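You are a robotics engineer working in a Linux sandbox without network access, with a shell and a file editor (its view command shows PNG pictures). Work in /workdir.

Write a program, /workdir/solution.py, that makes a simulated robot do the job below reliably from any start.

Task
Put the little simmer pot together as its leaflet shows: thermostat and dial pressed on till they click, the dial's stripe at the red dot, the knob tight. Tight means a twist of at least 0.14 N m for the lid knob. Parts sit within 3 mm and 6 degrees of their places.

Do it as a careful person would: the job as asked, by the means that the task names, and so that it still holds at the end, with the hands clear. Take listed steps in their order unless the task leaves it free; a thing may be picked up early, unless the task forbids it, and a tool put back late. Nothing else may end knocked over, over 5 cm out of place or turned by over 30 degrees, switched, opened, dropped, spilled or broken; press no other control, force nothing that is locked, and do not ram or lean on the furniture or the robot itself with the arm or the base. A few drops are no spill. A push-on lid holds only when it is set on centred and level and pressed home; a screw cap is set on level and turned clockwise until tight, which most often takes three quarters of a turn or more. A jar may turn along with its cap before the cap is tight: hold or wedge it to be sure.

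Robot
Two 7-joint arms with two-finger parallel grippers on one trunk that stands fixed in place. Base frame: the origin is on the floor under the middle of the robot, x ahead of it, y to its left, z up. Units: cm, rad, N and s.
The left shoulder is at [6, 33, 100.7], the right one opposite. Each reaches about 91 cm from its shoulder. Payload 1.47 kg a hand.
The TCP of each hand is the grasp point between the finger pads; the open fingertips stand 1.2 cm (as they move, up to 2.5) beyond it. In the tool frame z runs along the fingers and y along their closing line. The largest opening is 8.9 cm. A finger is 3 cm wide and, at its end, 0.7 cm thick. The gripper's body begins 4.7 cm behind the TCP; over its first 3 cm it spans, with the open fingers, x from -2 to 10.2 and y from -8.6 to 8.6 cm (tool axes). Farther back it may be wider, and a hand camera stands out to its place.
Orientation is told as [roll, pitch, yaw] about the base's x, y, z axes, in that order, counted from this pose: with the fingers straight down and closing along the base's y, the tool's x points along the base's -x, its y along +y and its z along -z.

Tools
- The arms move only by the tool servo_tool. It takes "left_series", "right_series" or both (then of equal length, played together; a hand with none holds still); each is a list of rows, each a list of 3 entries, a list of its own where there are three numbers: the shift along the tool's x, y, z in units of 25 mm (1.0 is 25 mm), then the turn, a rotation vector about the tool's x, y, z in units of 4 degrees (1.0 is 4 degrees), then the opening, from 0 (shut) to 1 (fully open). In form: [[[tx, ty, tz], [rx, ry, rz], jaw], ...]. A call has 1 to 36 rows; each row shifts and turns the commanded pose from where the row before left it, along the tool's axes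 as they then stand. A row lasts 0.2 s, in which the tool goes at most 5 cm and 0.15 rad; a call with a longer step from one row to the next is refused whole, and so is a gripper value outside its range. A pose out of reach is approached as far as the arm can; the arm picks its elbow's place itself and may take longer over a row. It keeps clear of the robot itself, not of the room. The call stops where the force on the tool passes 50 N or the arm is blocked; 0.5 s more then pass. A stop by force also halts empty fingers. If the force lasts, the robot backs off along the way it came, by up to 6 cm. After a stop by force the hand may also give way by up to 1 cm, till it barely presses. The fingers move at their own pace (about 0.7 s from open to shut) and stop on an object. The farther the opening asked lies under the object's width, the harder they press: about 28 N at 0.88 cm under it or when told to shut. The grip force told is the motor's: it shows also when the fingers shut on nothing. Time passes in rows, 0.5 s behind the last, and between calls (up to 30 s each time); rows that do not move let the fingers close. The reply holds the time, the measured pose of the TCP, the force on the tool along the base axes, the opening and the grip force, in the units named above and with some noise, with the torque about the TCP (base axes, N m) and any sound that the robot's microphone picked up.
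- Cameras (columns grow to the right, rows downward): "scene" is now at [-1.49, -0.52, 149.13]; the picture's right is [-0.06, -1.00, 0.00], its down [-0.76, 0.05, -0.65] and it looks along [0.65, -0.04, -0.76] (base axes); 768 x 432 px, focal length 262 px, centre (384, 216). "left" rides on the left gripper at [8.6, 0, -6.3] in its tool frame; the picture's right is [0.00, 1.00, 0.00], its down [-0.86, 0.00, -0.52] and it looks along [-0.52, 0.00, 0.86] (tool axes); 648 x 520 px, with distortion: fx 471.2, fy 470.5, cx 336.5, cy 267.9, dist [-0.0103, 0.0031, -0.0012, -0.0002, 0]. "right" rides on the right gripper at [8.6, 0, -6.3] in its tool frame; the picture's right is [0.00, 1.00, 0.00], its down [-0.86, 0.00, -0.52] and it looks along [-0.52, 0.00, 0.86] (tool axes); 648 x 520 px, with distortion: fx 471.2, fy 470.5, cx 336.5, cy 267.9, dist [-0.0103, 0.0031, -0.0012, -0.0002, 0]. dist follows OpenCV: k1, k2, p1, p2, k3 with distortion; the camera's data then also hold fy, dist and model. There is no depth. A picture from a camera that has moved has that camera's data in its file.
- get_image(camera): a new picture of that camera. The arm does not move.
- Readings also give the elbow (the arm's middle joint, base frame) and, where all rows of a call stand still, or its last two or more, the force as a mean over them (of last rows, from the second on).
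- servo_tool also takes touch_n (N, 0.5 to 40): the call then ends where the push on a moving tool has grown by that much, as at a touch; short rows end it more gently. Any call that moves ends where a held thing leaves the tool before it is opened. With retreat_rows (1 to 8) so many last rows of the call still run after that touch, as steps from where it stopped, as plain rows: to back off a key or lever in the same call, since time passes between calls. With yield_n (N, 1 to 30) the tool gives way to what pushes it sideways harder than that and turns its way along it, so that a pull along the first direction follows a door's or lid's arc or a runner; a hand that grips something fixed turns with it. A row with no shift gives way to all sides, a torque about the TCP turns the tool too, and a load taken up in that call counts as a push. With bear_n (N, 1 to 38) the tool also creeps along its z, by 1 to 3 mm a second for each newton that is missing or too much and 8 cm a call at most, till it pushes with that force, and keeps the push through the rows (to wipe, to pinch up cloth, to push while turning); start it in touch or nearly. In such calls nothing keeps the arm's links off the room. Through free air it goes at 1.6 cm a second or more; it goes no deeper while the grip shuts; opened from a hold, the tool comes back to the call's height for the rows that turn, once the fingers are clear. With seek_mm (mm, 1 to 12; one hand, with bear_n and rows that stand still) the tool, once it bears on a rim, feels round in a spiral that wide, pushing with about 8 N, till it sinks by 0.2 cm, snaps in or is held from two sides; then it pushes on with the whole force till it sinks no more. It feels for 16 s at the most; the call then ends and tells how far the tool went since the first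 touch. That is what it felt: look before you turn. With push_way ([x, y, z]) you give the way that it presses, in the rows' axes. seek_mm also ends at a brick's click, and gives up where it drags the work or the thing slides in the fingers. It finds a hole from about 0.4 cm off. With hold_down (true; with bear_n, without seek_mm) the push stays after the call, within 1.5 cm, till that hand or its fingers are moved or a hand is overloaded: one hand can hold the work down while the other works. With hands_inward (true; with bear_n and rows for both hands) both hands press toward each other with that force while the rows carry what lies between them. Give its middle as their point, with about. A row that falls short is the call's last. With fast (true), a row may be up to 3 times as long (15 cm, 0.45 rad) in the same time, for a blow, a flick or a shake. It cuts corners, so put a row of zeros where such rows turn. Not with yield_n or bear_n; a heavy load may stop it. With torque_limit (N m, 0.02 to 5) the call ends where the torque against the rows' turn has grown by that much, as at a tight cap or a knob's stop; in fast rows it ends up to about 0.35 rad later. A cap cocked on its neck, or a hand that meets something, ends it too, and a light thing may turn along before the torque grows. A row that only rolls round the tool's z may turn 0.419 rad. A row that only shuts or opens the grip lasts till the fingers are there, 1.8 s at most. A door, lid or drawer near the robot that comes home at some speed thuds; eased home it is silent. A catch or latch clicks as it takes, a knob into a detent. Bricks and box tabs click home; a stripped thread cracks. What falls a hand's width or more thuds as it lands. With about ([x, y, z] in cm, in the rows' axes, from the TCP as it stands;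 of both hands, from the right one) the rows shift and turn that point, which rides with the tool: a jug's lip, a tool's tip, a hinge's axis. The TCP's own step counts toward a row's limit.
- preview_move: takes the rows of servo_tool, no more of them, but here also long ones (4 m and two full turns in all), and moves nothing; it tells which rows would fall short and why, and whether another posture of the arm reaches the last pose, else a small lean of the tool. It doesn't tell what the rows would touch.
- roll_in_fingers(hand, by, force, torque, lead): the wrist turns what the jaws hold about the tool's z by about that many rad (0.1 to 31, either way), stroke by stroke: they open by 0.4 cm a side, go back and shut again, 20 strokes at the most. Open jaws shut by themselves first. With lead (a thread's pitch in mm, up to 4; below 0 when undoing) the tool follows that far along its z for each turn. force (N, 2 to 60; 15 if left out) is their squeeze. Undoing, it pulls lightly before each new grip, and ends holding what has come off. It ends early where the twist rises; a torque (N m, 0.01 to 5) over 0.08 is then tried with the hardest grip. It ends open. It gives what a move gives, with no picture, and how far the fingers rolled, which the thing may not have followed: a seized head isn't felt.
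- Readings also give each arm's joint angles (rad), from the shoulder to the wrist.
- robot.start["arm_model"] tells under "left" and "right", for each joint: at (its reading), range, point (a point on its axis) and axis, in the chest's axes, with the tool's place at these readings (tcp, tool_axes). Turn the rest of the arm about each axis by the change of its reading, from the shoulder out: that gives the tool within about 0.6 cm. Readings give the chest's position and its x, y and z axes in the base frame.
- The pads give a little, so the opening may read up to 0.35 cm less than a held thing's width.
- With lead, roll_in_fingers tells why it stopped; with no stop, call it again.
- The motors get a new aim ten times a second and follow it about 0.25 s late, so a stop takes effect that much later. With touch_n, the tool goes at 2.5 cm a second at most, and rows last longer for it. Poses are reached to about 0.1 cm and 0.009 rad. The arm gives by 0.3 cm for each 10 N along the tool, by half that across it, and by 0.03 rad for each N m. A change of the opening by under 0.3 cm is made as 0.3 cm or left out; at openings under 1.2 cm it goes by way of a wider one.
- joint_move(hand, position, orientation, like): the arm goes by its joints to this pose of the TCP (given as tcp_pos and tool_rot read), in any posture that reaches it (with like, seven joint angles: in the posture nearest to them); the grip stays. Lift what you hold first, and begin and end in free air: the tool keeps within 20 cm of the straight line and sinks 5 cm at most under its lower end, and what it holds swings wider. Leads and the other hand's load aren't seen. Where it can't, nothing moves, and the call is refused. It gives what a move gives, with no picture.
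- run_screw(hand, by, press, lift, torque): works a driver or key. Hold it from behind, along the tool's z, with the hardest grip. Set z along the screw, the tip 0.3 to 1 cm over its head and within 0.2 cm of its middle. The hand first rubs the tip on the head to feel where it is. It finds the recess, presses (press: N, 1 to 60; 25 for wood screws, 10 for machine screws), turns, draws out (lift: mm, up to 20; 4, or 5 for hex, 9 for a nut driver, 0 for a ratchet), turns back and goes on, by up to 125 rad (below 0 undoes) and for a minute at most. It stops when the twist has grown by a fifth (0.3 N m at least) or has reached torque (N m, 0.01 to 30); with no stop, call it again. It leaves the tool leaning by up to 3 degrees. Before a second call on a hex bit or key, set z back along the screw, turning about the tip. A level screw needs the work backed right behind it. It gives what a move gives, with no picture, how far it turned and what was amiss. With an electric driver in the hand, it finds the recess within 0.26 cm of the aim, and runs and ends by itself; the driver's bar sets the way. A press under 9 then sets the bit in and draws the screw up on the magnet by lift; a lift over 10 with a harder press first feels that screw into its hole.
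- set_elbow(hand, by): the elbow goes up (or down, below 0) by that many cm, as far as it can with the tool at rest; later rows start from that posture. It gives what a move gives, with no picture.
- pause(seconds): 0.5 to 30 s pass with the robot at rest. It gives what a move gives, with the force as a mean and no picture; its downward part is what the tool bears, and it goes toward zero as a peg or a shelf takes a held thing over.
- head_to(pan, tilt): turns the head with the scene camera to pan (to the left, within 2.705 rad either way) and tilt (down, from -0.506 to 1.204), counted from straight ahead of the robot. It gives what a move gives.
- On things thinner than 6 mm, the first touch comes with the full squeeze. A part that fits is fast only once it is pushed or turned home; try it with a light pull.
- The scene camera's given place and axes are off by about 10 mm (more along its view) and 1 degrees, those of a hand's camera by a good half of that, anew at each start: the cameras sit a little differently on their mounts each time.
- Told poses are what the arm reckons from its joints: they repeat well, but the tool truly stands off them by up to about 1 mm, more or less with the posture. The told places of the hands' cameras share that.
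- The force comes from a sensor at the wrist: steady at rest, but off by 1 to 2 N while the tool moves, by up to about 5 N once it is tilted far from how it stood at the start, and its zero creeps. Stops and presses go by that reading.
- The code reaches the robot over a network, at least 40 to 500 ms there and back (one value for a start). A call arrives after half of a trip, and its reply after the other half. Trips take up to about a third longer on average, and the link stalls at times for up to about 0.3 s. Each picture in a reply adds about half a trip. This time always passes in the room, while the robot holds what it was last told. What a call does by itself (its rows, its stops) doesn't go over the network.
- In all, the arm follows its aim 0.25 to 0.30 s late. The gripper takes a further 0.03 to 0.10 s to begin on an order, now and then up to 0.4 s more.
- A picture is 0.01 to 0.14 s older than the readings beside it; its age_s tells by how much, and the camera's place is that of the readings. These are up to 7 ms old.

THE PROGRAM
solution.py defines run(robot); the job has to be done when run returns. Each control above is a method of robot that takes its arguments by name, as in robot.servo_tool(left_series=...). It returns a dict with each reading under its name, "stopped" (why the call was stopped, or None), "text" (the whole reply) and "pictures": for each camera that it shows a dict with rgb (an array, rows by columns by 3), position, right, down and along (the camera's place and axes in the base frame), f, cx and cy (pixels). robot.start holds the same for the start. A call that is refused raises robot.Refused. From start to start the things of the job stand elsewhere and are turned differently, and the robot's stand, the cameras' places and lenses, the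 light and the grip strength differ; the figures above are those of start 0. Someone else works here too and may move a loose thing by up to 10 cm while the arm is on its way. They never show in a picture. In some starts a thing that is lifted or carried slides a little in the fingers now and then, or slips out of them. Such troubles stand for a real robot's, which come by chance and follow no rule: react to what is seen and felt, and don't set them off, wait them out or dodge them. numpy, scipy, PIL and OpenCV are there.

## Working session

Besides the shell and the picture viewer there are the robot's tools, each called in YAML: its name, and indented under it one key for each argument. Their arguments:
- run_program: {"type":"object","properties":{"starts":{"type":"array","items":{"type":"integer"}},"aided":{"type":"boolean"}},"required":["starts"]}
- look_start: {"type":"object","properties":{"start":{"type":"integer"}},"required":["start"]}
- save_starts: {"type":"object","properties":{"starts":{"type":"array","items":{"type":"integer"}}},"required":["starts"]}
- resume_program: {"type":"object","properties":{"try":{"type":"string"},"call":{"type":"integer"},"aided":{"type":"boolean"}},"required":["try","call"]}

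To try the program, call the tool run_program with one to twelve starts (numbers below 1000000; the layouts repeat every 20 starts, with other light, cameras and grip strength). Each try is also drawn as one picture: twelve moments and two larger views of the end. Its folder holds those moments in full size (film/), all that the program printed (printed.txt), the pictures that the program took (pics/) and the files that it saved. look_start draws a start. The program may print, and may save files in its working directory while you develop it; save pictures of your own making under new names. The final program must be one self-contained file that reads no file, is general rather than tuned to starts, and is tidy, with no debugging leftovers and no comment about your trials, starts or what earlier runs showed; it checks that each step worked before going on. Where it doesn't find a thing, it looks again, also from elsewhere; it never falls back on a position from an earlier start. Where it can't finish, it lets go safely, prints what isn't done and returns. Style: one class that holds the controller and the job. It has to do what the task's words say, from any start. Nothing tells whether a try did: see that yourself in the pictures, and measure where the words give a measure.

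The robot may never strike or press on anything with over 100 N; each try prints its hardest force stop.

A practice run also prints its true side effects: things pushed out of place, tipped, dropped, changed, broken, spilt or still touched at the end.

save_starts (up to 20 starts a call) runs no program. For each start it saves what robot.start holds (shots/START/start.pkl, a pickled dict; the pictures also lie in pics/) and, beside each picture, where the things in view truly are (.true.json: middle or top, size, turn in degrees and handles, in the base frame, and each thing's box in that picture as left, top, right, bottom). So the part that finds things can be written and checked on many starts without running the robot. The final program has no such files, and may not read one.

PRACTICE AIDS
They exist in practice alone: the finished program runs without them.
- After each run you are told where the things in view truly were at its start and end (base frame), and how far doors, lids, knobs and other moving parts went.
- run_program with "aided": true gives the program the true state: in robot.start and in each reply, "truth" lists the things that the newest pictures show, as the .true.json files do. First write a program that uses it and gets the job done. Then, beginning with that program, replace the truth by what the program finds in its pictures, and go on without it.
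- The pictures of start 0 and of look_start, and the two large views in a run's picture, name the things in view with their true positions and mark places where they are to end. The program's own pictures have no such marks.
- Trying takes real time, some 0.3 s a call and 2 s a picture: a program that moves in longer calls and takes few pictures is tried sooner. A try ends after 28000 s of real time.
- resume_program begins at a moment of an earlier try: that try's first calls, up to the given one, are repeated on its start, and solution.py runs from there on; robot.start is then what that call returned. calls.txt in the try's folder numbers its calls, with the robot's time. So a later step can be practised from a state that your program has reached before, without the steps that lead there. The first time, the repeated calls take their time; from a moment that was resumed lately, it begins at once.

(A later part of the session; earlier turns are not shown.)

```bash
cd /workdir && cat src/e_job.py
```

```text
# ------------------------------------------------------------------------------------------------ job

TABLE_HEIGHT = 74.0
TRIES = 8
TIGHT, TIGHT_ENOUGH = 0.2, 0.165
KNOB_HOME, LID_PLAY = 3.68, 0.1
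GIVE = np.array((0.015, 0.015, 0.028))
GRASP_SLACK = (0.15, 0.08, 0, 0, 0, 0.1)
HOST_SLACK = (0.2, 0.2, 0.03, 0, 0, 0.012)


class Setback(Exception):
    """A move or a step went wrong in a way that another try may mend."""


def thing_at(kind, pose, score):
    return Record(kind=kind, part=SHAPES[kind], pose=pose, score=score, fitted=False, level=0.0)


def is_certain(thing):
    return thing.score > (0.5 if tilt(thing.pose) > 1 else 0)


def ways_to_hold(thing, rest):
    """The ways in which either hand can hold a thing that rests like that."""
    return [Record(thing=thing, hand=hand, grip=grip, width=width, cost=cost)
            for grip, width, cost in grips_of(thing.kind, rest) for hand in SIDES]


def nearest_turn(seat, pose, period):
    """The seat, turned as near to the pose as the part's symmetry allows."""
    angle = wrap(heading(pose) - heading(seat))
    return seat @ frame(yaw=angle - wrap(angle, period) if period else angle)


class PotBuilder:
    def __init__(self, robot):
        self.robot, self.now = robot, robot.start
        self.arms = {hand: make_arm(robot.start, hand) for hand in SIDES}
        self.cameras = {hand: Record(mount=np.eye(4), offset=np.zeros(3), cast=(0, 0)) for hand in SIDES}
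        self.hand, self.jaws, self.held = 'left', dict.fromkeys(SIDES, FULLY_OPEN), None
        self.table, self.area, self.leaflet = TABLE_HEIGHT, np.array((20, 100, -47.5, 47.5)), frame((200, 0, 0))
        self.things, self.base, self.efforts, self.parked, self.sounds = [], None, {}, False, []
        self.chance, self.setbacks, self.bracing = np.random.default_rng(0), 0, []

    # ------------------------------------------------------------------------------------- controller

    def call(self, control, **arguments):
        """Runs a control and returns why it stopped, if it did."""
        try:
            self.now = getattr(self.robot, control)(**arguments)
        except self.robot.Refused as refusal:
            raise Setback(f'{control} was refused: {refusal}') from refusal
        self.sounds += re.findall('snap|pop', str(self.now.get('heard')))
        return self.now['stopped']

    def reading(self, name):
        return np.array(self.now[f'{self.hand}_{name}'])

    def pose(self):
        return frame(self.reading('tcp_pos'), *self.reading('tool_rot')[::-1])

    def servo(self, legs, **options):
        rows = rows_along(self.pose(), legs, self.jaws[self.hand] / FULLY_OPEN)
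        for first in range(0, len(rows), 36):
            if stopped := self.call('servo_tool', **{f'{self.hand}_series': rows[first:first + 36]}, **options):
                return stopped
        return None

    def glide(self, goal, stride=2.5):
        if stopped := self.servo([(goal, stride)]):
            raise Setback(stopped)

    def settle(self, goal):
        """Glides to a pose and takes out what is left of the error."""
        for _ in range(3):
            self.glide(goal, 1.0)
            miss = inv(self.pose()) @ goal
            if norm(miss[:3, 3]) < 0.03 and norm(turn_of(miss)) < 0.004:
                break

    def lower(self, goal, slow, touch):
        """Goes down to the goal, slowly over the last cm of it, and tells whether a touch ended the move."""
        start = self.pose()
        share = 1 - slow / max(norm(goal[:3, 3] - start[:3, 3]), 0.01)
        legs = [(between(start, goal, share), 0.7)] if share > 0 else []
        return bool(self.servo(legs + [(goal, 0.15)], touch_n=touch))

    def press(self, force):
        """Shifts the hand so that the force on it comes nearer to the one given."""
        self.glide(shifted(self.pose(), *np.clip((self.reading('force') - force) * GIVE, -0.25, 0.25)), 0.15)

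    def bear(self, hand, force):
        """Has either hand keep up a force, as a stop of the other one may have eased it."""
        working, self.hand = self.hand, hand
        try:
            for _ in range(6):
                if norm(self.reading('force') - force) > 2.5:
                    self.press(force)
        finally:
            self.hand = working

    def twist_about(self, axis):
        """The torque on the hand about an upright axis."""
        return (self.reading('ft_torque') + np.cross((self.pose() - axis)[:3, 3], self.reading('force')) / 100)[2]

    def set_jaw(self, width):
        self.jaws[self.hand] = min(width, FULLY_OPEN)
        self.call('servo_tool', **{f'{self.hand}_series': [[[0, 0, 0], [0, 0, 0], self.jaws[self.hand] / FULLY_OPEN]]})

    def rise(self, z=None):
        pose = self.pose()
        z = self.carry_height(pose, self.held and self.held.part, self.held and pose @ self.hold) if z is None else z
        if z > pose[2, 3] + 0.3:
            self.glide(shifted(pose, z=z - pose[2, 3]), 2.0)

    def travel(self, goal):
        """Lifts the hand clear and goes through free air to a pose."""
        arm, here = self.arms[self.hand], self.pose()
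        if apart(goal, here) < 8 and norm(turn_of(inv(here) @ goal)) < 0.6 and self.clear_between(here, goal):
            return self.glide(goal)
        self.rise()
        for joints in self.route(goal):
            pose = arm_at(arm, joints)[0]
            try:
                stopped = self.call('joint_move', hand=self.hand, position=pose[:3, 3].tolist(), like=joints.tolist(),
                                    orientation=Rotation.from_matrix(pose[:3, :3]).as_euler('xyz').tolist())
            except Setback:
                stopped = self.servo([(arm_at(arm, each)[0], 4) for each in swing(self.reading('joint angles'), joints)])
            if stopped:
                raise Setback(stopped)

    def park(self):
        self.travel(frame((33, 31 * SIDES[self.hand], self.table + 40), pi))

    def use(self, hand):
        if hand != self.hand:
            self.park()
            self.hand, self.parked = hand, True

    # --------------------------------------------------------------------------------------- planning

    def bodies(self, *but):
        return [(thing.part.solids, thing.pose) for thing in self.things
                if not any(thing is other for other in (self.held, *but))]

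    def room(self, hand):
        """The leaflet, the wall at the table's right edge, the counter at its left, and the other arm."""
        right, left = self.area[2:]
        others = [box(-50, 200, right - 50, right + 0.3, -99, 200), box(-50, 200, left - 0.3, left + 50, -99, 27)]
        others += [box(-20, 44, -23 * SIDES[hand], -50 * SIDES[hand], 37, 90)] * (self.parked and not self.bracing)
        return [(LEAFLET, self.leaflet), (np.array(others), frame((0, 0, self.table))), *self.bracing]

    def gap(self, hand, balls, *but):
        """How near balls (middle, radius) come to the room and the things."""
        least = 3.0
        for solids, pose in self.room(hand) + self.bodies(*but):
            points = apply(inv(pose), balls[:, :3])
            near = distance(bounds(solids), points) - balls[:, 3] < least
            if near.any():
                least = min(least, (distance(solids, points[near]) - balls[near, 3]).min())
        return least

    def clearance(self, hand, pose, width, *but, joints=None, load=()):
        """How near an arm comes to anything with its hand at a pose; below zero also where it is out of reach."""
        arm, points = self.arms[hand], apply(pose, np.vstack([hand_points(round(width, 1)), *load]))
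        if points[:, 2].min() < self.table + 0.2 or (joints is None and (joints := posture(arm, pose)) is None):
            return -9.0
        balls = arm_balls(arm, joints)
        over_table = (balls[:, 2] - balls[:, 3]).min() - self.table
        return min(over_table, self.gap(hand, np.vstack([np.c_[points, np.zeros(len(points))], balls]), *but))

    def moving_clearance(self, pose, joints=None):
        load = [apply(self.hold, self.held.part.edges[::3, :3])] if self.held else []
        return self.clearance(self.hand, pose, float(self.reading('width')), joints=joints, load=load)

    def clear_between(self, here, goal):
        rolls = [stretch(self.arms[self.hand], pose)[1] for pose in (here, goal)]
        return np.ptp(rolls) < 1 and all(self.moving_clearance(between(here, goal, k / 5)) > 0.25 for k in range(6))

    def route(self, goal):
        """Postures on a way to the goal, by a detour where the direct swing would pass too near a thing."""
        arm, start = self.arms[self.hand], self.reading('joint angles')
        end = posture(arm, goal)
        if end is None:
            raise Setback('a pose is out of reach')

        def gap_along(*postures):
            return min(self.moving_clearance(arm_at(arm, joints)[0], joints)
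                       for a, b in zip(postures, postures[1:]) for joints in swing(a, b))

        def detours():
            yield [end]
            for up, back, across in sorted(product((2, 8, 14), (0, 8, -8, 16), (0, 8, -8, 16)), key=norm):
                for shares in ((0.5,), (0.1, 0.9)):
                    poses = [arm_at(arm, start + share * (end - start))[0] for share in shares]
                    vias = [posture(arm, shifted(pose, -back, -arm.side * across, up)) for pose in poses]
                    if all(via is not None for via in vias):
                        yield [*vias, end]

        enough, widest, best = min(1.5, gap_along(start, start), gap_along(end, end)) - 0.2, -np.inf, None
        for route in detours():
            if (gap := gap_along(start, *route)) > widest:
                widest, best = gap, route
            if widest > enough:
                break
        if widest < min(enough, 0):
            raise Setback('no clear way for the arm')
        return best

    def carry_height(self, pose, part=None, part_pose=None):
        """The height of the TCP at which the hand and the part in it pass over all things."""
        lowest = apply(pose, hand_points(2.0))[:, 2].min()
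        if part:
            lowest = min(lowest, apply(part_pose, part.corners)[:, 2].min() - 1)
        top = max([apply(thing.pose, thing.part.corners)[:, 2].max() for thing in self.things] + [self.table + 10.5])
        return top + 1.7 + pose[2, 3] - lowest

    def above(self, pose, part, part_pose):
        return shifted(pose, z=self.carry_height(pose, part, part_pose) - pose[2, 3])

    def strain(self, hand, pose):
        """A quick measure of how awkward a pose is."""
        length, roll = stretch(self.arms[hand], shifted(pose, z=7))
        across = max(-SIDES[hand] * pose[1, 3] - 12, 0)
        return (2 * tilt(pose) + tilt(pose) ** 2 + 0.2 * max(length - 57, 25 - length, 0) + 0.01 * length + max(abs(roll) - 2.1, 0)
                + 0.1 * across)

    def effort(self, way, rest):
        """What it costs to hold a thing that way where it rests at a pose, infinite where that is not possible."""
        hand, thing, pose, opening = way.hand, way.thing, rest @ way.grip, way.width + SPARE_OPENING
        key = (hand, id(thing), way.width, *pose.round(2).ravel())
        if key not in self.efforts:
            gap = self.clearance(hand, pose, opening, thing)
            possible = gap > 0.25 and self.clearance(hand, self.above(pose, thing.part, rest), opening, thing) > 0.25
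            self.efforts[key] = self.strain(hand, pose) + 1.5 * max(1.2 - gap, 0) if possible else np.inf
        return self.efforts[key]

    def screened(self, way):
        """How much of a thing the others hide from the camera of the hand that takes it."""
        eye, points = apply(way.start @ way.grip, CAMERA), apply(way.start, way.thing.part.edges[::5, :3])
        return np.any([hidden(solids, apply(inv(pose), points), apply(inv(pose), eye), 0)
                       for solids, pose in self.bodies(way.thing)], 0).mean()

    def plan(self, things, targets):
        """A good way to take one of the things to one of the target poses, or None."""
        here, ways, plans, self.efforts = self.pose(), [], [], {}
        for thing in things:
            rest = rest_of(thing)
            for spin in TURNS[::2] if rest == ON_TOP else [0]:
                for way in ways_to_hold(thing, rest):
                    way.start = thing.pose @ frame(yaw=spin)
                    ways.append(way)
        for way in ways:
            pick = way.start @ way.grip
            way.cost += 0.15 * abs(wrap(heading(pick) - heading(here))) if way.hand == self.hand else 0.6
            way.cost += self.setbacks * self.chance.uniform(0, 0.3) + 0.02 * apart(pick, targets[0])
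            way.rank = way.cost + self.strain(way.hand, pick) + min(
                self.strain(way.hand, target @ way.grip) for target in targets[::len(targets) // 13 + 1])
        for way in sorted(ways, key=lambda each: each.rank):
            way.cost += self.effort(way, way.start)
            if way.cost < np.inf:
                costs = [self.effort(way, target) + 0.1 * abs(wrap(heading(target) - heading(way.start)))
                         for target in targets]
                way.cost, way.target = way.cost + min(costs) + 4 * self.screened(way), targets[np.argmin(costs)]
                plans += [way] * bool(way.cost < np.inf)
            if len(plans) > 25:
                break
        return min(plans, key=lambda each: each.cost, default=None)

    def stopovers(self, thing, rest, goals, limit):
        """Clear places on the table from which a thing that rests like that can go to one of the goals, with no
        more than that much effort at either end."""
        def handy(way, pose):
            return self.strain(way.hand, pose @ way.grip) < limit and self.effort(way, pose) < limit

        self.efforts, lying = {}, resting(thing.kind, *rest)
        ways = [way for way in ways_to_hold(thing, rest) if any(handy(way, goal) for goal in goals)]
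        places = [spot @ frame(yaw=yaw) for spot in self.free_spots(thing) for yaw in TURNS[::2]]
        return [place for place in places if any(handy(way, place @ lying) for way in ways)]

    def free_spots(self, thing):
        """Clear places on the table near the pot, the handiest first."""
        spots = []
        for ahead, aside in product(range(-21, 7, 3), range(-36, 37, 3)):
            spot = frame(self.base.pose[:3, 3] + (ahead, aside, 0))
            gap = min(distance(bounds(solids), apply(inv(pose), spot[None, :3, 3]))[0]
                      for solids, pose in self.bodies(thing) + [(LEAFLET, self.leaflet)]) - thing.part.radius
            if gap > 1.5 and spot[0, 3] - thing.part.radius > max(self.area[0] + 5, 32):
                spots.append((0.3 * apart(spot, thing.pose) + apart(spot, self.base.pose) - 4 * min(gap, 5), spot))
        chosen = []
        for _, spot in sorted(spots, key=lambda pair: pair[0]):
            chosen += [spot] * all(apart(spot, other) > 7 for other in chosen)
        return chosen[:7]

    # ----------------------------------------------------------------------------------------- seeing
< truncated lines 299-609 >
... = shifted(seat, z=self.height_over(seat))
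        poses = [shifted(level, *polar(radius, angle)) @ frame(yaw=radius / 8 * np.sin(3 * angle)) for angle in angles]
        self.servo([(pose @ inv(self.hold), 0.2) for pose in poses], bear_n=2.5,
                   push_way=apply(FLIP, -self.pose()[2, :3]).tolist())

    def feel_in(self, seat):
        """Brings the held part down to its seat, feeling for the way where it comes to rest too high."""
        self.sink(seat)
        rested = self.height_over(seat)
        for radius, half in product((0.05, 0.1, 0.16, 0.22), (0, pi)):
            if self.height_over(seat) < 0.3:
                break
            self.rub(seat, radius, half + np.linspace(0, pi, int(radius * 30) + 6))
            if self.height_over(seat) < rested - 0.25:
                found = self.pose() @ self.hold
                self.sink(frame((*found[:2, 3], seat[2, 3]), heading(found)))
                rested = self.height_over(seat)

    def insert(self, step, host, target):
        """Lines the held part up over its seat, as one picture shows both, and lowers it there.
        A small part that is half way in is not drawn out again, as it might lift its host."""
        part = self.held.part
        self.carry(target)
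        for _ in range(3):
            self.glide(shifted(target, z=step.depth + 1.2) @ inv(self.hold), 1.5)
            self.check_grip()
            view = self.look()
            self.measure_hold(view, part.play)
            if not self.measure_host(view, host):
                raise Setback(f'the {host.kind} is not seen where it stood')
            target = nearest_turn(host.pose @ step.seat, view.hand @ self.hold, part.period)
            self.settle(shifted(target, z=step.depth + 0.3) @ inv(self.hold))
            self.feel_in(target)
            if self.height_over(target) < (step.depth / 2 if part.small else 0.3):
                return
            self.glide(shifted(self.pose(), z=1), 0.5)
        raise Setback(f'the {step.kind} does not go down to its place')

    def inspect(self, step, thing):
        """Looks at a part that was let go on the pot; returns its seat and whether it sits there."""
        part, host, hand = thing.part, self.fitted(step.host), self.pose()
        slack = (0.2, 0.2, 0.08, 0.04, 0.04, 0.05 if part.small else 0.02)
        for turn in (0, 0.8, -0.8):
            view = self.look_at(middle_of(part, thing.pose), 15 + 1.5 * part.radius, heading(hand) + turn,
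                                max(-np.arcsin(hand[2, 0]), 0))
            self.measure_host(view, host)
            seat = nearest_turn(host.pose @ step.seat, thing.pose, part.period)
            pose, thing.score = fit_freely(view, part, seat, slack, frame(middle_of(part, seat)), self.bodies(thing))
            if thing.score > 0.35:
                thing.pose, off = pose, inv(seat) @ pose
                level = tilt(off) < (0.15 if part.small else 0.05) and off[2, 3] < 0.3
                turned = part.period and abs(heading(off)) > (0.045 if thing.kind == 'dial' else 0.08)
                return seat, level and not turned and norm(middle_of(part, off)[:2]) < (0.28 if part.small else 0.18)
        thing.score = 0
        raise Setback(f'the {thing.kind} is not seen in its place')

    def adjust(self, way, seat):
        """Takes hold of a part that sits a little off, and slides it to its seat."""
        self.grasp(way)
        high = max((self.pose() @ self.hold)[2, 3] - seat[2, 3], 0)
        self.servo([(shifted(seat, z=high + 0.05) @ inv(self.hold), 0.1)], touch_n=6)
        self.feel_in(seat)
        self.release()

    # ------------------------------------------------------------------------------------------ steps

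    def place(self, step):
        """Brings a part to its seat and sees that it sits there."""
        host = self.fitted(step.host)
        way = self.fetch(step, host)
        thing, self.sounds = way.thing, []
        self.insert(step, host, way.target)
        self.release()
        for tries_left in (3, 2, 1, 0):
            seat, seated = self.inspect(step, thing)
            if seated:
                thing.pose = frame((*thing.pose[:2, 3], seat[2, 3]), heading(thing.pose))
                thing.fitted, thing.level = True, host.level + step.seat[2, 3]
                return
            if tries_left:
                self.adjust(way, seat)
        raise Setback(f'the {step.kind} does not stay in its place')

    def click(self, step):
        """Presses on a part with the shut fingers till it is heard to snap home."""
        thing = self.fitted(step.kind)
        if self.setbacks:
            self.inspect(step, thing)
        top = apply(thing.pose, (0, 0, thing.part.height))
        goals = [fingertips_on(top, yaw, pitch, 0) for yaw in TURNS for pitch in (0, 0.2, 0.4)]
        goals = [goal for goal in goals if self.clearance(self.hand, shifted(goal, z=0.5), 0, thing) > 0.8
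                 and self.clearance(self.hand, self.above(goal, None, None), 0) > 0.8]
        if not goals:
            raise Setback(f'no way to press on the {thing.kind}')
        goal = min(goals, key=lambda each: self.strain(self.hand, each) + 0.2 * norm(turn_of(inv(self.pose()) @ each)))
        self.set_jaw(0)
        self.travel(self.above(goal, None, None))
        slack = self.reading('force')
        self.lower(shifted(goal, z=-0.4), 1.0, 3)
        for force in (8, 13, 18, 22, 26, 30, 34, 38):
            if self.sounds[-1:] != ['snap']:
                self.press(slack + (0, 0, force))
        self.glide(shifted(self.pose(), z=3), 0.7)
        self.set_jaw(3)
        if self.sounds[-1:] != ['snap']:
            raise Setback(f'the {thing.kind} did not click')

    def longest_stroke(self, hand, knob):
        """How well a hand can turn the knob, and the poses of its stroke in clockwise order."""
        arm, strokes = self.arms[hand], [(-np.inf, [])]
        for grip, width, _ in grips_of(knob.kind, UPRIGHT):
            if abs(heading(grip)) < 0.01 and grip[2, 0] <= 0:
                run = []
                for pose in [frame(knob.pose[:3, 3], bearing(arm, knob.pose[:3, 3]) - yaw) @ grip for yaw in TURNS[1:]]:
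                    free = abs(stretch(arm, pose)[1]) < 2.4 and all(
                        self.clearance(hand, shifted(pose, z=z), width + SPARE_OPENING, knob) > 0.8 for z in (0, 5))
                    run = (run + [pose])[-12:] if free else []
                    if len(run) > 4:
                        strokes.append((min(len(run), 8) + 0.1 * len(run) - 8 * tilt(grip), run))
        return max(strokes, key=lambda pair: pair[0])

    def plan_screwing(self, knob, lid):
        """A hand and its pose to hold the lid still, and the other hand with its stroke."""
        plans, rim = [], apply(lid.pose, (0, 0, 0.93))
        poses = [fingertips_on(rim + (*polar(-3.5, yaw), 0), yaw, -lean, FULLY_OPEN)
                 for yaw in TURNS for lean in (1.1, 1.25, 1.4)]
        for holder, turner in (SIDES, reversed(SIDES)):
            free = [pose for pose in poses if self.clearance(holder, pose, FULLY_OPEN, lid) > 0.3
                    and self.clearance(holder, self.above(pose, None, None), FULLY_OPEN) > 1]
            for pose in sorted(free, key=lambda each: self.strain(holder, each) - 4 * tilt(each))[:8]:
                self.bracing = arm_solids(self.arms[holder], pose, FULLY_OPEN)
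                worth, stroke = self.longest_stroke(turner, knob)
                worth += 4 * tilt(pose) - self.strain(holder, pose) + self.setbacks * self.chance.uniform()
                plans += [(worth, holder, pose, turner, stroke)] * bool(stroke)
                self.bracing = []
        if not plans:
            raise Setback('no way to turn the knob')
        return max(plans, key=lambda each: each[0])[1:]

    def tighten(self, axis, slack):
        """Turns the gripped knob on by small steps and returns the second highest twist that it takes."""
        twists = [0, 0]
        while len(twists) < 9 and sorted(twists)[-2] < TIGHT:
            self.glide(axis @ frame(yaw=-0.035) @ inv(axis) @ self.pose())
            twists.append(self.twist_about(axis) - slack)
        return sorted(twists)[-2]

    def turn_knob(self, knob, stroke, hold_lid):
        """Turns the knob stroke by stroke, following it where it pushes sideways, till it is tight."""
        opening, axis, twist = 2 * knob.part.radius + SPARE_OPENING, frame(knob.pose[:3, 3]), 0
        stroke = [inv(axis) @ pose for pose in stroke]
        self.set_jaw(opening)
        self.travel(shifted(axis @ stroke[0], z=5))
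        self.measure_host(self.look(), self.fitted('lid'))
        axis = frame(knob.pose[:3, 3])
        if self.lower(axis @ stroke[0], 0.5, 4):
            raise Setback('the fingers met something on their way to the knob')
        for _ in range(int(36 / (TURNS[1] * (len(stroke) - 2)))):
            hold_lid()
            self.settle(axis @ stroke[0])
            idle, slack = self.reading('force'), self.twist_about(axis)
            self.set_jaw(0)
            if abs(self.reading('width') - 2 * knob.part.radius) > 0.5:
                raise Setback('the knob is not between the fingers')
            pushed = self.reading('force') - idle
            legs = [(shifted(axis @ pose, z=-0.006 * k), 1) for k, pose in enumerate(stroke[1:-1])]
            stopped = self.servo(legs, torque_limit=TIGHT)
            pushed += self.reading('force') - idle
            before, twist = twist, 0
            if stopped or self.twist_about(axis) - slack > 0.09:
                hold_lid()
                twist = self.tighten(axis, slack)
            self.set_jaw(opening)
            if twist > TIGHT or min(twist, before) > TIGHT_ENOUGH:
                return
            axis = shifted(axis, *np.clip(0.35 * pushed * GIVE, -0.1, 0.1)[:2])
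            nearest = np.argmin([abs(wrap(heading(pose) - heading(self.pose()))) for pose in stroke])
            self.servo([(axis @ pose, 1) for pose in stroke[nearest::-1]])
        raise Setback('the knob does not get tight')

    def screw(self, step):
        """One hand presses on the lid's rim, on either side of the knob, while the other turns the knob."""
        knob, lid = self.fitted(step.kind), self.fitted(step.host)
        holder, brace, turner, stroke = self.plan_screwing(knob, lid)
        self.use(holder)
        self.set_jaw(FULLY_OPEN)
        self.travel(self.above(brace, None, None))
        self.glide(shifted(brace, z=1.5), 1.5)
        force = self.reading('force') + (0, 0, 13)
        if not self.lower(shifted(brace, z=-0.6), 2.0, 3):
            raise Setback('the fingers did not meet the lid')
        self.bear(holder, force)
        self.hand, self.bracing = turner, arm_solids(self.arms[holder], brace, FULLY_OPEN)
        try:
            self.turn_knob(knob, stroke, partial(self.bear, holder, force))
        finally:
            self.set_jaw(2 * knob.part.radius + SPARE_OPENING)
            self.glide(shifted(self.pose(), z=4), 0.7)
            self.use(holder)
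            self.bracing = []
            self.glide(shifted(self.pose(), z=2), 0.5)

    def lid_offset(self):
        """How far the lid stands from the middle of the pot, from how far to the side two slanting views show it."""
        shell, lid, sides, offsets = self.fitted('shell'), self.fitted('lid'), [], []
        point = middle_of(shell.part, shell.pose)
        for turn in (0.8, -0.8, 1.6, -1.6, 2.4, -2.4):
            view = self.look_at(point, 31, bearing(self.arms[self.hand], point) + SIDES[self.hand] * turn, -0.15)
            if all(self.measure_host(view, thing) for thing in (self.base, shell, lid)):
                sides.append(view.pose[:2, 0])
                offsets.append((lid.pose - (self.base.pose + shell.pose) / 2)[:2, 3] @ sides[-1])
                if np.linalg.matrix_rank(sides, 0.6) == 2:
                    return np.linalg.lstsq(sides, offsets, rcond=None)[0]
        raise Setback('the pot is not seen from the side')

    def centre(self, step):
        """Sees that turning the knob has left lid and crock in their place, or else draws them back by the knob."""
        lid, knob = self.fitted(step.kind), self.fitted('knob')
        for _ in range(4):
            offset = self.lid_offset()
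            knob.pose = frame(apply(lid.pose, (0, 0, KNOB_HOME)))
            if norm(offset) < 0.17:
                return
            if way := self.plan([knob], [knob.pose]):
                self.use(way.hand)
                self.grasp(way)
                self.servo([(shifted(self.pose(), *-offset * (1 + LID_PLAY / norm(offset))), 0.1)], touch_n=15)
                self.release()
        raise Setback('the lid is not over the middle of the pot')

    def recover(self):
        """Lets go safely, lifts the hand clear and makes sure of where the pot stands."""
        if thing := self.held:
            self.set_jaw(0)
            if self.reading('width') < min(self.width / 2, 0.5):
                thing.pose = frame((*(self.pose() @ self.hold)[:2, 3], self.table))
                thing.score, self.held = 0, None
            elif norm((self.pose() @ self.hold - thing.pose)[:3, 3]) < 0.7:
                self.release()
            else:
                self.put_away()
        self.rise()
        if self.base:
            self.find_pot()

    def put_away(self):
        """Sets the held thing on the table, back in its old place if it can."""
        thing, way = self.held, Record(thing=self.held, hand=self.hand, grip=inv(self.hold), width=self.width)
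        rest = resting(thing.kind, *rest_of(thing))
        targets = [spot @ frame(yaw=yaw) @ rest for spot in self.free_spots(thing) for yaw in TURNS]
        self.efforts = {}
        on_table = abs(thing.pose[2, 3] - self.table - rest[2, 3]) < 0.3
        self.set_down(thing.pose if on_table else min(targets, key=lambda each: self.effort(way, each)))

    def attempt(self, action, *arguments):
        """Runs an action, and again after each setback, a few times."""
        for self.setbacks in range(TRIES):
            try:
                return action(*arguments)
            except Setback as setback:
                print(setback)
                with suppress(Setback):
                    self.recover()
        raise Setback('too many setbacks')

    def build(self):
        tasks = [(name, step) for step in STEPS for name in ('place', step.finish) if name]
        tasks += [('centre', step) for step in STEPS if step.kind == 'lid']
        with suppress(Setback):
            self.attempt(self.survey)
            while tasks:
                self.attempt(getattr(self, tasks[0][0]), tasks[0][1])
                tasks.pop(0)
        with suppress(Setback):
            self.park()
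        if tasks:
            print('Not done:', ', '.join(f'{name} the {step.kind}' for name, step in tasks))


def run(robot):
    PotBuilder(robot).build()
```

```bash
cd /workdir && cat src/d_arm.py; cat show.sh pic.py; ls runs/021_start113 runs/021_start116
```

```text
# ----------------------------------------------------------------------------------------------- arms

SIDES = {'right': -1, 'left': 1}
FLIP = np.diag([-1.0, 1, -1, 1])
FULLY_OPEN = 8.9
CAMERA, SIGHT = np.array((-8.615, 0, 6.3)), np.array((0.517, 0, -0.856))
JOINT_LOW, JOINT_HIGH = np.array((-2.9, -1.9, -1, 0.3, -2.2, 0.3, -2.8)), np.array((2.9, 1.9, 1, 3.0, 2.2, 2.9, 2.8))
LONGEST_REACH = 63.3


def make_arm(start, hand):
    model, chest = start['arm_model'][hand], frame(start['chest position'])
    chest[:3, :3] = np.array(start['chest axes']).T
    tool = frame(model['tcp'])
    tool[:3, :3] = np.array(model['tool_axes']).T
    points = apply(chest, model['point'])
    return Record(side=SIDES[hand], joints=np.array(model['at']), points=points, shoulder=points[0],
                  axes=np.array(model['axis']) @ chest[:3, :3].T, pose=chest @ tool @ FLIP)


def arm_at(arm, joints):
    """The hand's pose at these joint angles, and a point and the axis of each joint."""
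    moved, points, axes = np.eye(4), [], []
    for point, axis, angle in zip(arm.points, arm.axes, joints - arm.joints):
        points.append(apply(moved, point))
        axes.append(moved[:3, :3] @ axis)
        turn = nudge((*point, *axis * angle))
        turn[:3, 3] -= turn[:3, :3] @ point
        moved = moved @ turn
    return moved @ arm.pose, np.array(points), np.array(axes)


def bearing(arm, point):
    return np.arctan2(point[1] - arm.shoulder[1], point[0] - arm.shoulder[0])


def stretch(arm, pose):
    """About how far the wrist is from the shoulder, and how far it is rolled, with the hand at a pose."""
    x, y, z = apply(inv(pose), arm.shoulder)
    return np.hypot(np.hypot(x, y) - 7.6, z - 24.7), arm.side * np.arctan2(-y, x)


def posture(arm, pose):
    """Joint angles for a pose with the elbow above the arm's line, or None."""
    length, roll = stretch(arm, pose)
    if length > LONGEST_REACH + 1:
        return None
    joints = np.array((-arm.side * bearing(arm, pose[:3, 3]), 0.1, 0, 1.7, 0, 1.3, roll))
    for _ in range(40):
        reached, points, axes = arm_at(arm, joints)
        miss = np.r_[pose[:3, 3] - reached[:3, 3], 30 * turn_of(pose @ inv(reached))]
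        if abs(miss).max() < 0.05:
            joints[6] = wrap(joints[6])
            inside = (joints > JOINT_LOW).all() and (joints < JOINT_HIGH).all()
            return joints if inside and norm(points[5] - arm.shoulder) < LONGEST_REACH else None
        slopes = np.c_[np.cross(axes, reached[:3, 3] - points), 30 * axes].T * (np.arange(7) != 2)
        change = np.linalg.solve(slopes.T @ slopes + 0.3 * np.eye(7), slopes.T @ miss)
        joints += change / max(1, abs(change).max() / 0.4)
    return None


def swing(start, end):
    return np.linspace(start, end, int(abs(end - start).max() / 0.12) + 2)


def arm_balls(arm, joints):
    """Balls (middle, radius) that hold the forearm, which bulges to its right, and the wrist."""
    pose, points, axes = arm_at(arm, joints)
    elbow, wrist = points[3], points[5]
    right = -axes[3] * np.sign(axes[3] @ np.cross((0, 0, 1), wrist - arm.shoulder))
    middles = [elbow + 6.1 * right, (elbow + wrist) / 2 + 4.9 * right, elbow, (elbow + wrist) / 2, wrist,
               *apply(pose, [(0, 0, 17), (0, 0, 24)])]
    return np.c_[middles, (7, 7, 7, 7, 7, 5, 5.5)]


def aimed_at(point, span, yaw, pitch):
    """The pose of a hand whose camera looks at the point from that far."""
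    return frame(point, yaw, pitch) @ frame(-CAMERA - span * SIGHT)


def told_offset(views):
    """The small and mostly level shift between the frames in which a hand and its camera are told."""
    slopes = np.vstack([np.c_[np.eye(3), view.hand[:3, :3]] for view in views] + [np.eye(6)[2]])
    gaps = np.concatenate([(view.hand - view.told)[:3, 3] for view in views] + [[0.03]])
    return np.linalg.lstsq(slopes, gaps, rcond=None)[0][:3]


def fingertips_on(point, yaw, pitch, width):
    """The pose of a hand whose lowest fingertip edge has its middle at the point."""
    return frame(point, yaw, pitch) @ frame((-1.5 * np.sign(pitch), 0, fingertip(width)))


def arm_solids(arm, pose, width):
    """A hand and its arm as obstacles."""
    tubes = [tube(radius, z - radius, z + radius, at=(x, y)) for x, y, z, radius in arm_balls(arm, posture(arm, pose))]
    return [(hand_solids(width), pose), (np.array(tubes), np.eye(4))]


def rows_along(start, legs, jaw):
    """Rows for servo_tool that go straight to each (pose, longest shift of a row) in turn."""
    rows = []
    for goal, stride in legs:
        whole = inv(start) @ goal
        count = int(max(norm(whole[:3, 3]) / stride, norm(turn_of(whole)) / 0.1)) + 1
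        poses = [between(start, goal, k / count) @ FLIP for k in range(count + 1)]
        for move in (inv(a) @ b for a, b in zip(poses, poses[1:])):
            rows.append([(move[:3, 3] / 2.5).tolist(), (turn_of(move) / np.radians(4)).tolist(), jaw])
        start = goal
    return rows
sed -e "s/{\"\(left\|right\) joints allow.*//" -e 's/the force on the tool changed by as much as was asked; the commanded pose now lies on the row.s line, as far along as the tool got/touch/' -e 's/; the commanded pose is now the measured one//' -e "s/array(//g; s/[',()]//g" -e 's/\(0\.[0-9][0-9]\)[0-9]\{6,\}/\1/g' -e 's/\[ */[/g; s/  */ /g; s/\([ []-\?\)0\./\1./g; s/^\[\([0-9]*\) t[0-9]*\]/\1/' $1/printed.txt | grep -v "STOP stopped in row [0-9]* [a-z]* hand: touch" | cut -c1-${2:-170}
from dev import *
# usage: pic.py run kind n n n ...  : crops round the kind with and without overlay
d,kind=sys.argv[1:3]; ims=[]
for n in map(int,sys.argv[3:]):
    v=loadd(imf(d,n)); A=v.held+v.things; C=[(k,P) for k,P in A if k==kind]
    T=[t for t in v.truth or [] if t['name'].split()[-1]==kind]
    k,P=min(C,key=lambda c:norm(project(v,middle_of(SHAPES[kind],c[1]))-(336,268))); c=project(v,middle_of(SHAPES[kind],P)); S=3
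    R=int(max(70,SHAPES[kind].radius*1.5*470/norm(v.pose[:3,3]-P[:3,3]))); c=np.clip(c,R,(648-R,520-R)).astype(int) if R<260 else np.array((324,260)); R=min(R,259)
    im=draw(v,[(k,P,[(SHAPES[a].solids,b) for a,b in A if b is not P])],S)[(c[1]-R)*S:(c[1]+R)*S,(c[0]-R)*S:(c[0]+R)*S]
    im=cv2.resize(im,(400,400),interpolation=cv2.INTER_AREA); cv2.putText(im,str(n),(5,20),0,0.7,(255,255,255),2); ims.append(im)
    print(n,'belief',middle_of(SHAPES[kind],P),'axis',P[:3,2],'held' if v.held else '',[(t['centre'],t['yaw'],t['tilt']) for t in T])
while len(ims)%4 and len(ims)>4: ims.append(0*ims[0])
cv2.imwrite('v/a.png',np.vstack([np.hstack(ims[i:i+4]) for i in range(0,len(ims),4)]))
runs/021_start113:
calls.txt
film
film.png
im001_right.pkl
im002_right.pkl
im003_right.pkl
im004_right.pkl
im005_right.pkl
im006_right.pkl
im007_right.pkl
im008_left.pkl
im009_left.pkl
im010_left.pkl
im011_left.pkl
im012_left.pkl
im013_left.pkl
im014_right.pkl
im015_right.pkl
im016_right.pkl
im017_right.pkl
im018_right.pkl
im019_right.pkl
im020_right.pkl
im021_left.pkl
im022_left.pkl
im023_left.pkl
im024_left.pkl
im025_right.pkl
im026_right.pkl
im027_right.pkl
im028_right.pkl
im029_right.pkl
im030_right.pkl
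im031_right.pkl
im032_right.pkl
pics
printed.txt
solution.py

runs/021_start116:
calls.txt
film
film.png
im001_right.pkl
im002_right.pkl
im003_right.pkl
im004_right.pkl
im005_right.pkl
im006_right.pkl
im007_right.pkl
im008_left.pkl
im009_left.pkl
im010_left.pkl
im011_left.pkl
im012_left.pkl
im013_left.pkl
im014_right.pkl
im015_right.pkl
im016_left.pkl
im017_right.pkl
im018_left.pkl
im019_right.pkl
im020_right.pkl
im021_right.pkl
im022_right.pkl
im023_right.pkl
im024_right.pkl
im025_right.pkl
im026_right.pkl
im027_right.pkl
im028_right.pkl
im029_right.pkl
im030_right.pkl
im031_right.pkl
im032_right.pkl
im033_right.pkl
im034_right.pkl
im035_right.pkl
pics
printed.txt
solution.py
```

```bash
cd /workdir && sed -n 295,612p src/e_job.py
```

```text
            chosen += [spot] * all(apart(spot, other) > 7 for other in chosen)
        return chosen[:7]

    # ----------------------------------------------------------------------------------------- seeing

    def look(self):
        picture = self.robot.get_image(camera=self.hand)['pictures'][self.hand]
        return correct(make_view(picture, self.pose(), float(self.reading('width'))), self.cameras[self.hand])

    def look_at(self, point, span, yaw, pitch):
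        """Takes a picture of a point from the free pose that comes nearest to the one asked for."""
        back = np.array((*polar(-1, bearing(self.arms[self.hand], point)), 0))
        changes = product((0, 1, -1, 2, -2, 4, -4), (0, 1, -1, 2, -2), (0, 1, -1, 2, 3, 5), (0, 1, 2))
        for turn, lean, draw, nearer in sorted(changes, key=norm):
            pose = aimed_at(point + 3.5 * draw * back, span * (1 - 0.1 * nearer), yaw + 0.25 * turn, pitch + 0.15 * lean)
            pose = shifted(pose, z=max(self.carry_height(pose) - pose[2, 3], 0))
            if self.moving_clearance(pose) > 1:
                self.travel(pose)
                return self.look()
        raise Setback('no place to look from')

    def loose(self, kind):
        return [thing for thing in self.things if thing.kind == kind and not thing.fitted]

    def fitted(self, kind):
        return next((thing for thing in self.things if thing.kind == kind and thing.fitted), None)

    def missing(self):
        found = [thing.kind for thing in self.things if is_certain(thing)]
        return [kind for kind in SHAPES if COUNTS[kind] > found.count(kind)]

    def lying_at(self, kind, place, rest, yaw=0.0):
        return frame((*place[:2], self.table), yaw) @ resting(kind, *rest)

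    def judge(self, view, kind, pose, reach, blockers, turn_known=False):
        """Fits a part that lies near the pose.  Its score is zero where it is not there, and is marked down for a
        grey part that lies upset, since much else looks like one."""
        part = SHAPES[kind]
        pose, score = settle_on_edges(view, part, pose, reach, blockers, turn_known)
        coloured = tint_share(view, part, pose, blockers) > 0.25
        if kind == 'thermostat' and tilt(pose) < 1:
            coloured = tint_share(view, part, pose, blockers, (0.6, part.height)) < 0.5
        doubt = 0.16 * (part.tint == 'grey' and tilt(pose) > 1)
        return pose, score - doubt if score > part.least and coloured else 0.0

    def finds(self, view, kind, rest):
        """The things of a kind that the view shows resting like that."""
        part, by_rims = SHAPES[kind], rest == UPRIGHT and len(SHAPES[kind].rims) > 0
        large = [thing for thing in self.things if thing.fitted or thing.part.radius > 2 * part.radius]
        blockers = [(LEAFLET, self.leaflet)] + [(thing.part.solids, thing.pose) for thing in large]
        places = candidates(view, part, self.table + (part.rim_z if by_rims else middle_of(part, resting(kind, *rest))[2]), self.area, by_rims)
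        guesses = [thing_at(kind, self.lying_at(kind, place, rest), 0) for place in places[:30]]
        if rest != UPRIGHT:
            sure = [thing for thing in self.things if thing.score > 0.7 * thing.part.small]
            guesses = [guess for guess in guesses if not any(overlap(guess, thing) for thing in sure)
                       and sight_share(view, part, guess.pose, blockers) > 0.6][:4]
        for guess in guesses[:7 if part.small else 3]:
            guess.pose, guess.score = self.judge(view, kind, guess.pose, 0.4 if by_rims else max(0.9, 0.45 * part.radius), blockers)
            if guess.score and sight_share(view, part, guess.pose, blockers) > 0.6:
                yield guess

    def detect(self, view, kinds):
        """Adds what the view shows of these kinds; where finds overlap or are too many, the clearest stay."""
        cases = [(kind, rest) for kind in kinds for rest in SHAPES[kind].rests]
        for kind, rest in sorted(cases, key=lambda case: (case[1], -SHAPES[case[0]].radius)):
            things, kept = [*self.things, *self.finds(view, kind, rest)], []
            for thing in sorted(things, key=lambda each: (not each.fitted, -each.score)):
                wanted = sum(other.kind == thing.kind for other in kept) < COUNTS[thing.kind]
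                if thing.fitted or (wanted and not any(overlap(thing, other) for other in kept)):
                    kept.append(thing)
            self.things = kept

    def observe(self, view, wanted=None):
        """Brings the loose things up to date with a view, and looks in it for any that are missing.
        Of the wanted thing, neither the turn nor the way it rests is taken for granted."""
        for thing in self.things:
            blockers = self.bodies(thing) + [(LEAFLET, self.leaflet)]
            share = sight_share(view, thing.part, thing.pose, blockers)
            if not thing.fitted and share > (0.3 if thing is wanted else 0.85):
                fits = [self.judge(view, thing.kind, thing.pose, 1.0, blockers, True)]
                for rest in thing.part.rests * (thing is wanted):
                    pose = self.lying_at(thing.kind, middle_of(thing.part, thing.pose), rest)
                    fits.append(self.judge(view, thing.kind, pose, 1.0, blockers))
                pose, thing.score = max(fits, key=lambda pair: pair[1] + 0.04 * (pair is fits[0] and pair[1] > 0))
                thing.pose = pose if thing.score else thing.pose
        self.detect(view, self.missing())

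    def search_for(self, kinds, near):
        """Looks over the table, from near a place outward and from two sides, till none of these is missing."""
        x, y, _ = self.base.pose[:3, 3]
        spots = [np.array((x + ahead, y + aside, self.table)) for ahead in (-12, 8) for aside in (-36, -13, 13, 36)]
        spots = [near] + sorted(spots, key=lambda spot: norm(spot - near) + 25 * ((spot[1] - y) * (near[1] - y) < 0))
        for turn, spot in product((2.2, 4.2), spots):
            if not set(kinds) & set(self.missing()):
                return
            with suppress(Setback):
                self.use('left' if spot[1] > y else 'right')
                self.observe(self.look_at(spot, 38, bearing(self.arms[self.hand], spot) + SIDES[self.hand] * turn, 0.3))

    def find_base(self):
        part, side = SHAPES['base'], SIDES[self.hand]
        for x, y in ((54, 0), (64, -8), (44, -8), (64, 12), (44, 12)):
            self.travel(frame((x - 2, y + 2 * side, self.table + 38), side * pi / 2, 0.45))
            view = self.look()
            for place in candidates(view, part, self.table + part.rim_z, (30, 90, -35, 35), True)[:4]:
                pose, score = settle_roughly(view, part, frame((*place, self.table)), 0.5, False)
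                if score > part.least:
                    return thing_at('base', frame((*pose[:2, 3], self.table), heading(pose)), score), view
        raise Setback('the base was not found')

    def calibrate_camera(self):
        """Learns from looks at the base how this hand's camera sits and how it renders grey."""
        base, side, views, poses = self.base, SIDES[self.hand], [], []
        point = apply(base.pose, (-1, 0, 3))
        wishes = [(0.6, 0, 27), (2.2, 0.1, 30), (3.6, 0.5, 24), (5.4, 0, 24), (4.4, 0.2, 28), (3, 0.4, 28), (1.4, 0.2, 25)]
        for turn, pitch, span in wishes:
            view = self.look_at(point, span, bearing(self.arms[self.hand], point) + side * turn, pitch)
            pose, score = settle_roughly(view, base.part, base.pose, 2.5, True)
            if score > base.part.least:
                views, poses = views + [view], poses + [pose]
            if len(views) >= 4:
                pose, mount, error = calibrate(views, base.part, poses)
                if error < 0.45:
                    patch = apply(pose, ring(*base.part.patch)[:, :3])
                    cast = np.median([sample(hue_of(view), project(view, patch)[None])[0] for view in views], (0, 1))
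                    offset = told_offset(views)
                    self.cameras[self.hand] = Record(mount=mount, offset=offset, cast=cast)
                    base.pose, self.table = shifted(pose, *offset), pose[2, 3] + offset[2]
                    return views
        raise Setback('the camera could not be calibrated')

    def survey(self):
        """Finds the base, calibrates both cameras on it, then maps the table and all that lies on it."""
        self.use('right')
        self.base, first = self.find_base()
        self.base.fitted, self.things = True, [self.base]
        x, y, _ = self.base.pose[:3, 3]
        self.area, self.leaflet = np.array((x - 25, x + 35, y - 47.5, y + 47.5)), frame((x + 10, y, self.table))
        close, wide = [], []
        for hand, side in SIDES.items():
            self.use(hand)
            close += [correct(view, self.cameras[hand]) for view in self.calibrate_camera()]
            for aside, pitch in ((10, 0.4), (37, 0.2)):
                wide.append(self.look_at(np.array((x - 3, y + side * aside, self.table)), 47, side * pi / 2, pitch))
        wide.append(correct(first, self.cameras['right']))
        self.area, self.leaflet = map_table(close + wide, self.base.pose)
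        for view in wide:
            self.detect(view, [kind for kind in SHAPES if COUNTS[kind]])
        for view in close:
            self.detect(view, self.missing())
        self.search_for(self.missing(), self.base.pose[:3, 3])

    # --------------------------------------------------------------------------------------- handling

    def take(self, things, targets):
        """Picks one of the things up in a way that suits a target; returns that way, or None if there is none."""
        way = self.plan(things, targets)
        for _ in range(5):
            if way is None:
                return None
            thing, pick, up = way.thing, way.start @ way.grip, way.start[2, :3]
            self.use(way.hand)
            self.observe(self.look_at(middle_of(thing.part, thing.pose), 19 + 1.2 * thing.part.radius, heading(pick),
                                      max(-np.arcsin(pick[2, 0]), 0)), thing)
            things = [each for each in self.loose(thing.kind)
                      if each.score and apart(each.pose, thing.pose) < 12 and each.pose[2, :3] @ up > 0.9]
            if not things:
                raise Setback(f'the {thing.kind} does not lie as it was seen')
            seen = any(each is thing for each in things)
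            way = self.plan([thing] if seen else things, targets)
            if seen and way and way.hand == self.hand:
                thing.pose = way.start
                self.grasp(way)
                self.glide(shifted(self.pose(), z=1), 0.4)
                self.rise()
                self.check_grip()
                return way
        raise Setback(f'the {thing.kind} was not seen steadily')

    def grasp(self, way):
        """Shuts the fingers on a thing and sees how it sits in them."""
        thing, pick = way.thing, way.thing.pose @ way.grip
        self.set_jaw(way.width + SPARE_OPENING)
        stops = [pick] if thing.part.small or tilt(thing.pose) < 0.5 else [shifted(pick, *3 * thing.pose[:3, 2]), pick]
        self.travel(self.above(stops[0], None, None))
        if any(self.lower(stop, 0.5, 4) for stop in stops):
            raise Setback(f'the fingers met something on their way to the {thing.kind}')
        self.settle(pick)
        self.set_jaw(0)
        self.held, self.hold, self.width = thing, inv(self.pose()) @ thing.pose, way.width
        self.check_grip()
        self.measure_hold(self.look(), GRASP_SLACK)

    def check_grip(self):
        if not -min(0.45, self.width / 2) < self.reading('width') - self.width < 0.6:
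            raise Setback(f'the {self.held.kind} is not in the fingers as it should be')

    def carry(self, target):
        """Brings the held thing high over a pose."""
        self.travel(self.above(target @ inv(self.hold), self.held.part, target))
        self.check_grip()

    def measure_hold(self, view, slack):
        pivot = frame(apply(view.hand, PADS), heading(view.hand))
        pose, score = fit_freely(view, self.held.part, view.hand @ self.hold, slack, pivot)
        if score < 0.25:
            raise Setback(f'the {self.held.kind} is not seen in the fingers')
        self.hold = inv(view.hand) @ pose

    def measure_host(self, view, host):
        """Brings the pose of a fitted part, and of all that sits on it, up to date, by way of the base where
        it is hidden.  Tells whether the view bears it out."""
        blockers = self.bodies(host) + self.bracing
        if self.held:
            blockers.append((self.held.part.solids, view.hand @ self.hold))
        pose = frame((*host.pose[:2, 3], self.table + host.level), heading(host.pose))
        pose, score = fit_freely(view, host.part, pose, HOST_SLACK, frame(pose[:3, 3]), blockers)
        if not score:
            return host is self.base or self.measure_host(view, self.base)
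        if score > 0.33:
            self.move_pot(host, frame(pose[:3, 3], heading(pose) if host.part.period else heading(host.pose)))
        return score > 0.33

    def move_pot(self, host, pose):
        """Moves a fitted part and all that was fitted after it."""
        move, kinds = pose @ inv(host.pose), list(SHAPES)
        for thing in self.things:
            if thing.fitted and kinds.index(thing.kind) >= kinds.index(host.kind):
                thing.pose = move @ thing.pose

    def find_pot(self):
        """Looks for the pot anew, in case someone has moved it."""
        base, (x, y, _) = self.base, self.base.pose[:3, 3]
        top = self.fitted('crock') or self.fitted('shell') or base
        view = self.look_at(middle_of(top.part, top.pose), 38, bearing(self.arms[self.hand], (x, y)) + SIDES[self.hand] * 2, 0.2)
        places = candidates(view, top.part, top.pose[2, 3] + top.part.rim_z, (x - 13, x + 13, y - 13, y + 13), True)[:3]
        finds = []
        for place in places:
            shift = frame((place[0] - x, place[1] - y, 0))
            blockers = [(thing.part.solids, shift @ thing.pose) for thing in self.things if thing.fitted and thing is not base]
            finds.append(settle_on_edges(view, base.part, shift @ base.pose, 0.6, blockers))
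        pose, score = max(finds, key=lambda pair: pair[1], default=(None, 0))
        if score > base.part.least:
            self.move_pot(base, pose)
        self.observe(view)

    def release(self):
        thing, self.held = self.held, None
        thing.pose = self.pose() @ self.hold
        self.set_jaw(self.width + SPARE_OPENING)
        self.glide(shifted(self.pose(), z=2), 0.7)
        self.rise()

    def set_down(self, target):
        self.carry(target)
        thing, goal = self.held, target @ inv(self.hold)
        self.lower(shifted(goal, z=-0.2), 1.0, 3)
        self.release()
        rest = rest_of(thing)
        thing.pose = self.lying_at(thing.kind, middle_of(thing.part, target), rest,
                                   heading(target @ inv(resting(thing.kind, *rest))))

    def move(self, thing, targets):
        """Moves a thing to one of the poses on the table, and tells whether there was a way to."""
        if way := targets and self.take([thing], targets):
            self.set_down(way.target)
        return bool(way)

    def stage(self, thing, seats):
        """Tips a thing a quarter turn nearer to upright, or else moves it to a handier place; tells whether it did."""
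        rest, goals = rest_of(thing), seats
        for pitch in (0, pi / 2)[:round(rest[0] / (pi / 2))]:
            goals = [place @ resting(thing.kind, pitch + share * thing.part.lean, rest[1])
                     for place in self.stopovers(thing, (pitch, rest[1]), goals, 4.7) for share in (0, 0.5, 1)]
        return rest != UPRIGHT and self.move(thing, goals) or any(
            self.move(thing, [place @ resting(thing.kind, *rest) for place in self.stopovers(thing, rest, goals, limit)])
            for limit in (2.3, 3.5, 5))

    def make_room(self, thing):
        """Moves a near neighbour away from a thing, and tells whether it did."""
        def gap(other):
            return apart(other.pose, thing.pose) - other.part.radius

        others = [other for other in self.things if other is not thing and other.score and not other.fitted]
        return any(self.move(other, [spot @ frame(yaw=yaw) @ resting(other.kind, *rest_of(other))
                                     for spot in self.free_spots(other) for yaw in TURNS[::3]
                                     if apart(spot, thing.pose) > other.part.radius + 10])
                   for other in sorted(others, key=gap) if gap(other) < 8)

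    def fetch(self, step, host):
        """Takes a part of the step's kind in a way that suits its seat."""
        period = SHAPES[step.kind].period
        seats = [host.pose @ step.seat @ frame(yaw=yaw) for yaw in (np.arange(0, 6.2, period) if period else TURNS)]
        for _ in range(8):
            if not any(map(is_certain, self.loose(step.kind))):
                self.search_for([step.kind], (self.loose(step.kind) or [host])[0].pose[:3, 3])
            things = [thing for thing in self.loose(step.kind) if thing.score]
            if not things:
                raise Setback(f'no {step.kind} was found')
            upright = [thing for thing in things if rest_of(thing) == UPRIGHT]
            if upright and (way := self.take(upright, seats)):
                return way
            if not (any(self.stage(thing, seats) for thing in things) or self.make_room(things[0])):
                break
        raise Setback(f'no way to bring the {step.kind} to its place')

    def height_over(self, seat):
        return (self.pose() @ self.hold - seat)[2, 3]

    def sink(self, seat):
        self.lower(shifted(seat, z=-0.45) @ inv(self.hold), 2.0, 4)

    def rub(self, seat, radius, angles):
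        """Rubs the held part lightly along a small circle, twisting it to and fro."""
        level = shifted(seat, z=self.height_over(seat))
        poses = [shifted(level, *polar(radius, angle)) @ frame(yaw=radius / 8 * np.sin(3 * angle)) for angle in angles]
        self.servo([(pose @ inv(self.hold), 0.2) for pose in poses], bear_n=2.5,
                   push_way=apply(FLIP, -self.pose()[2, :3]).tolist())
```

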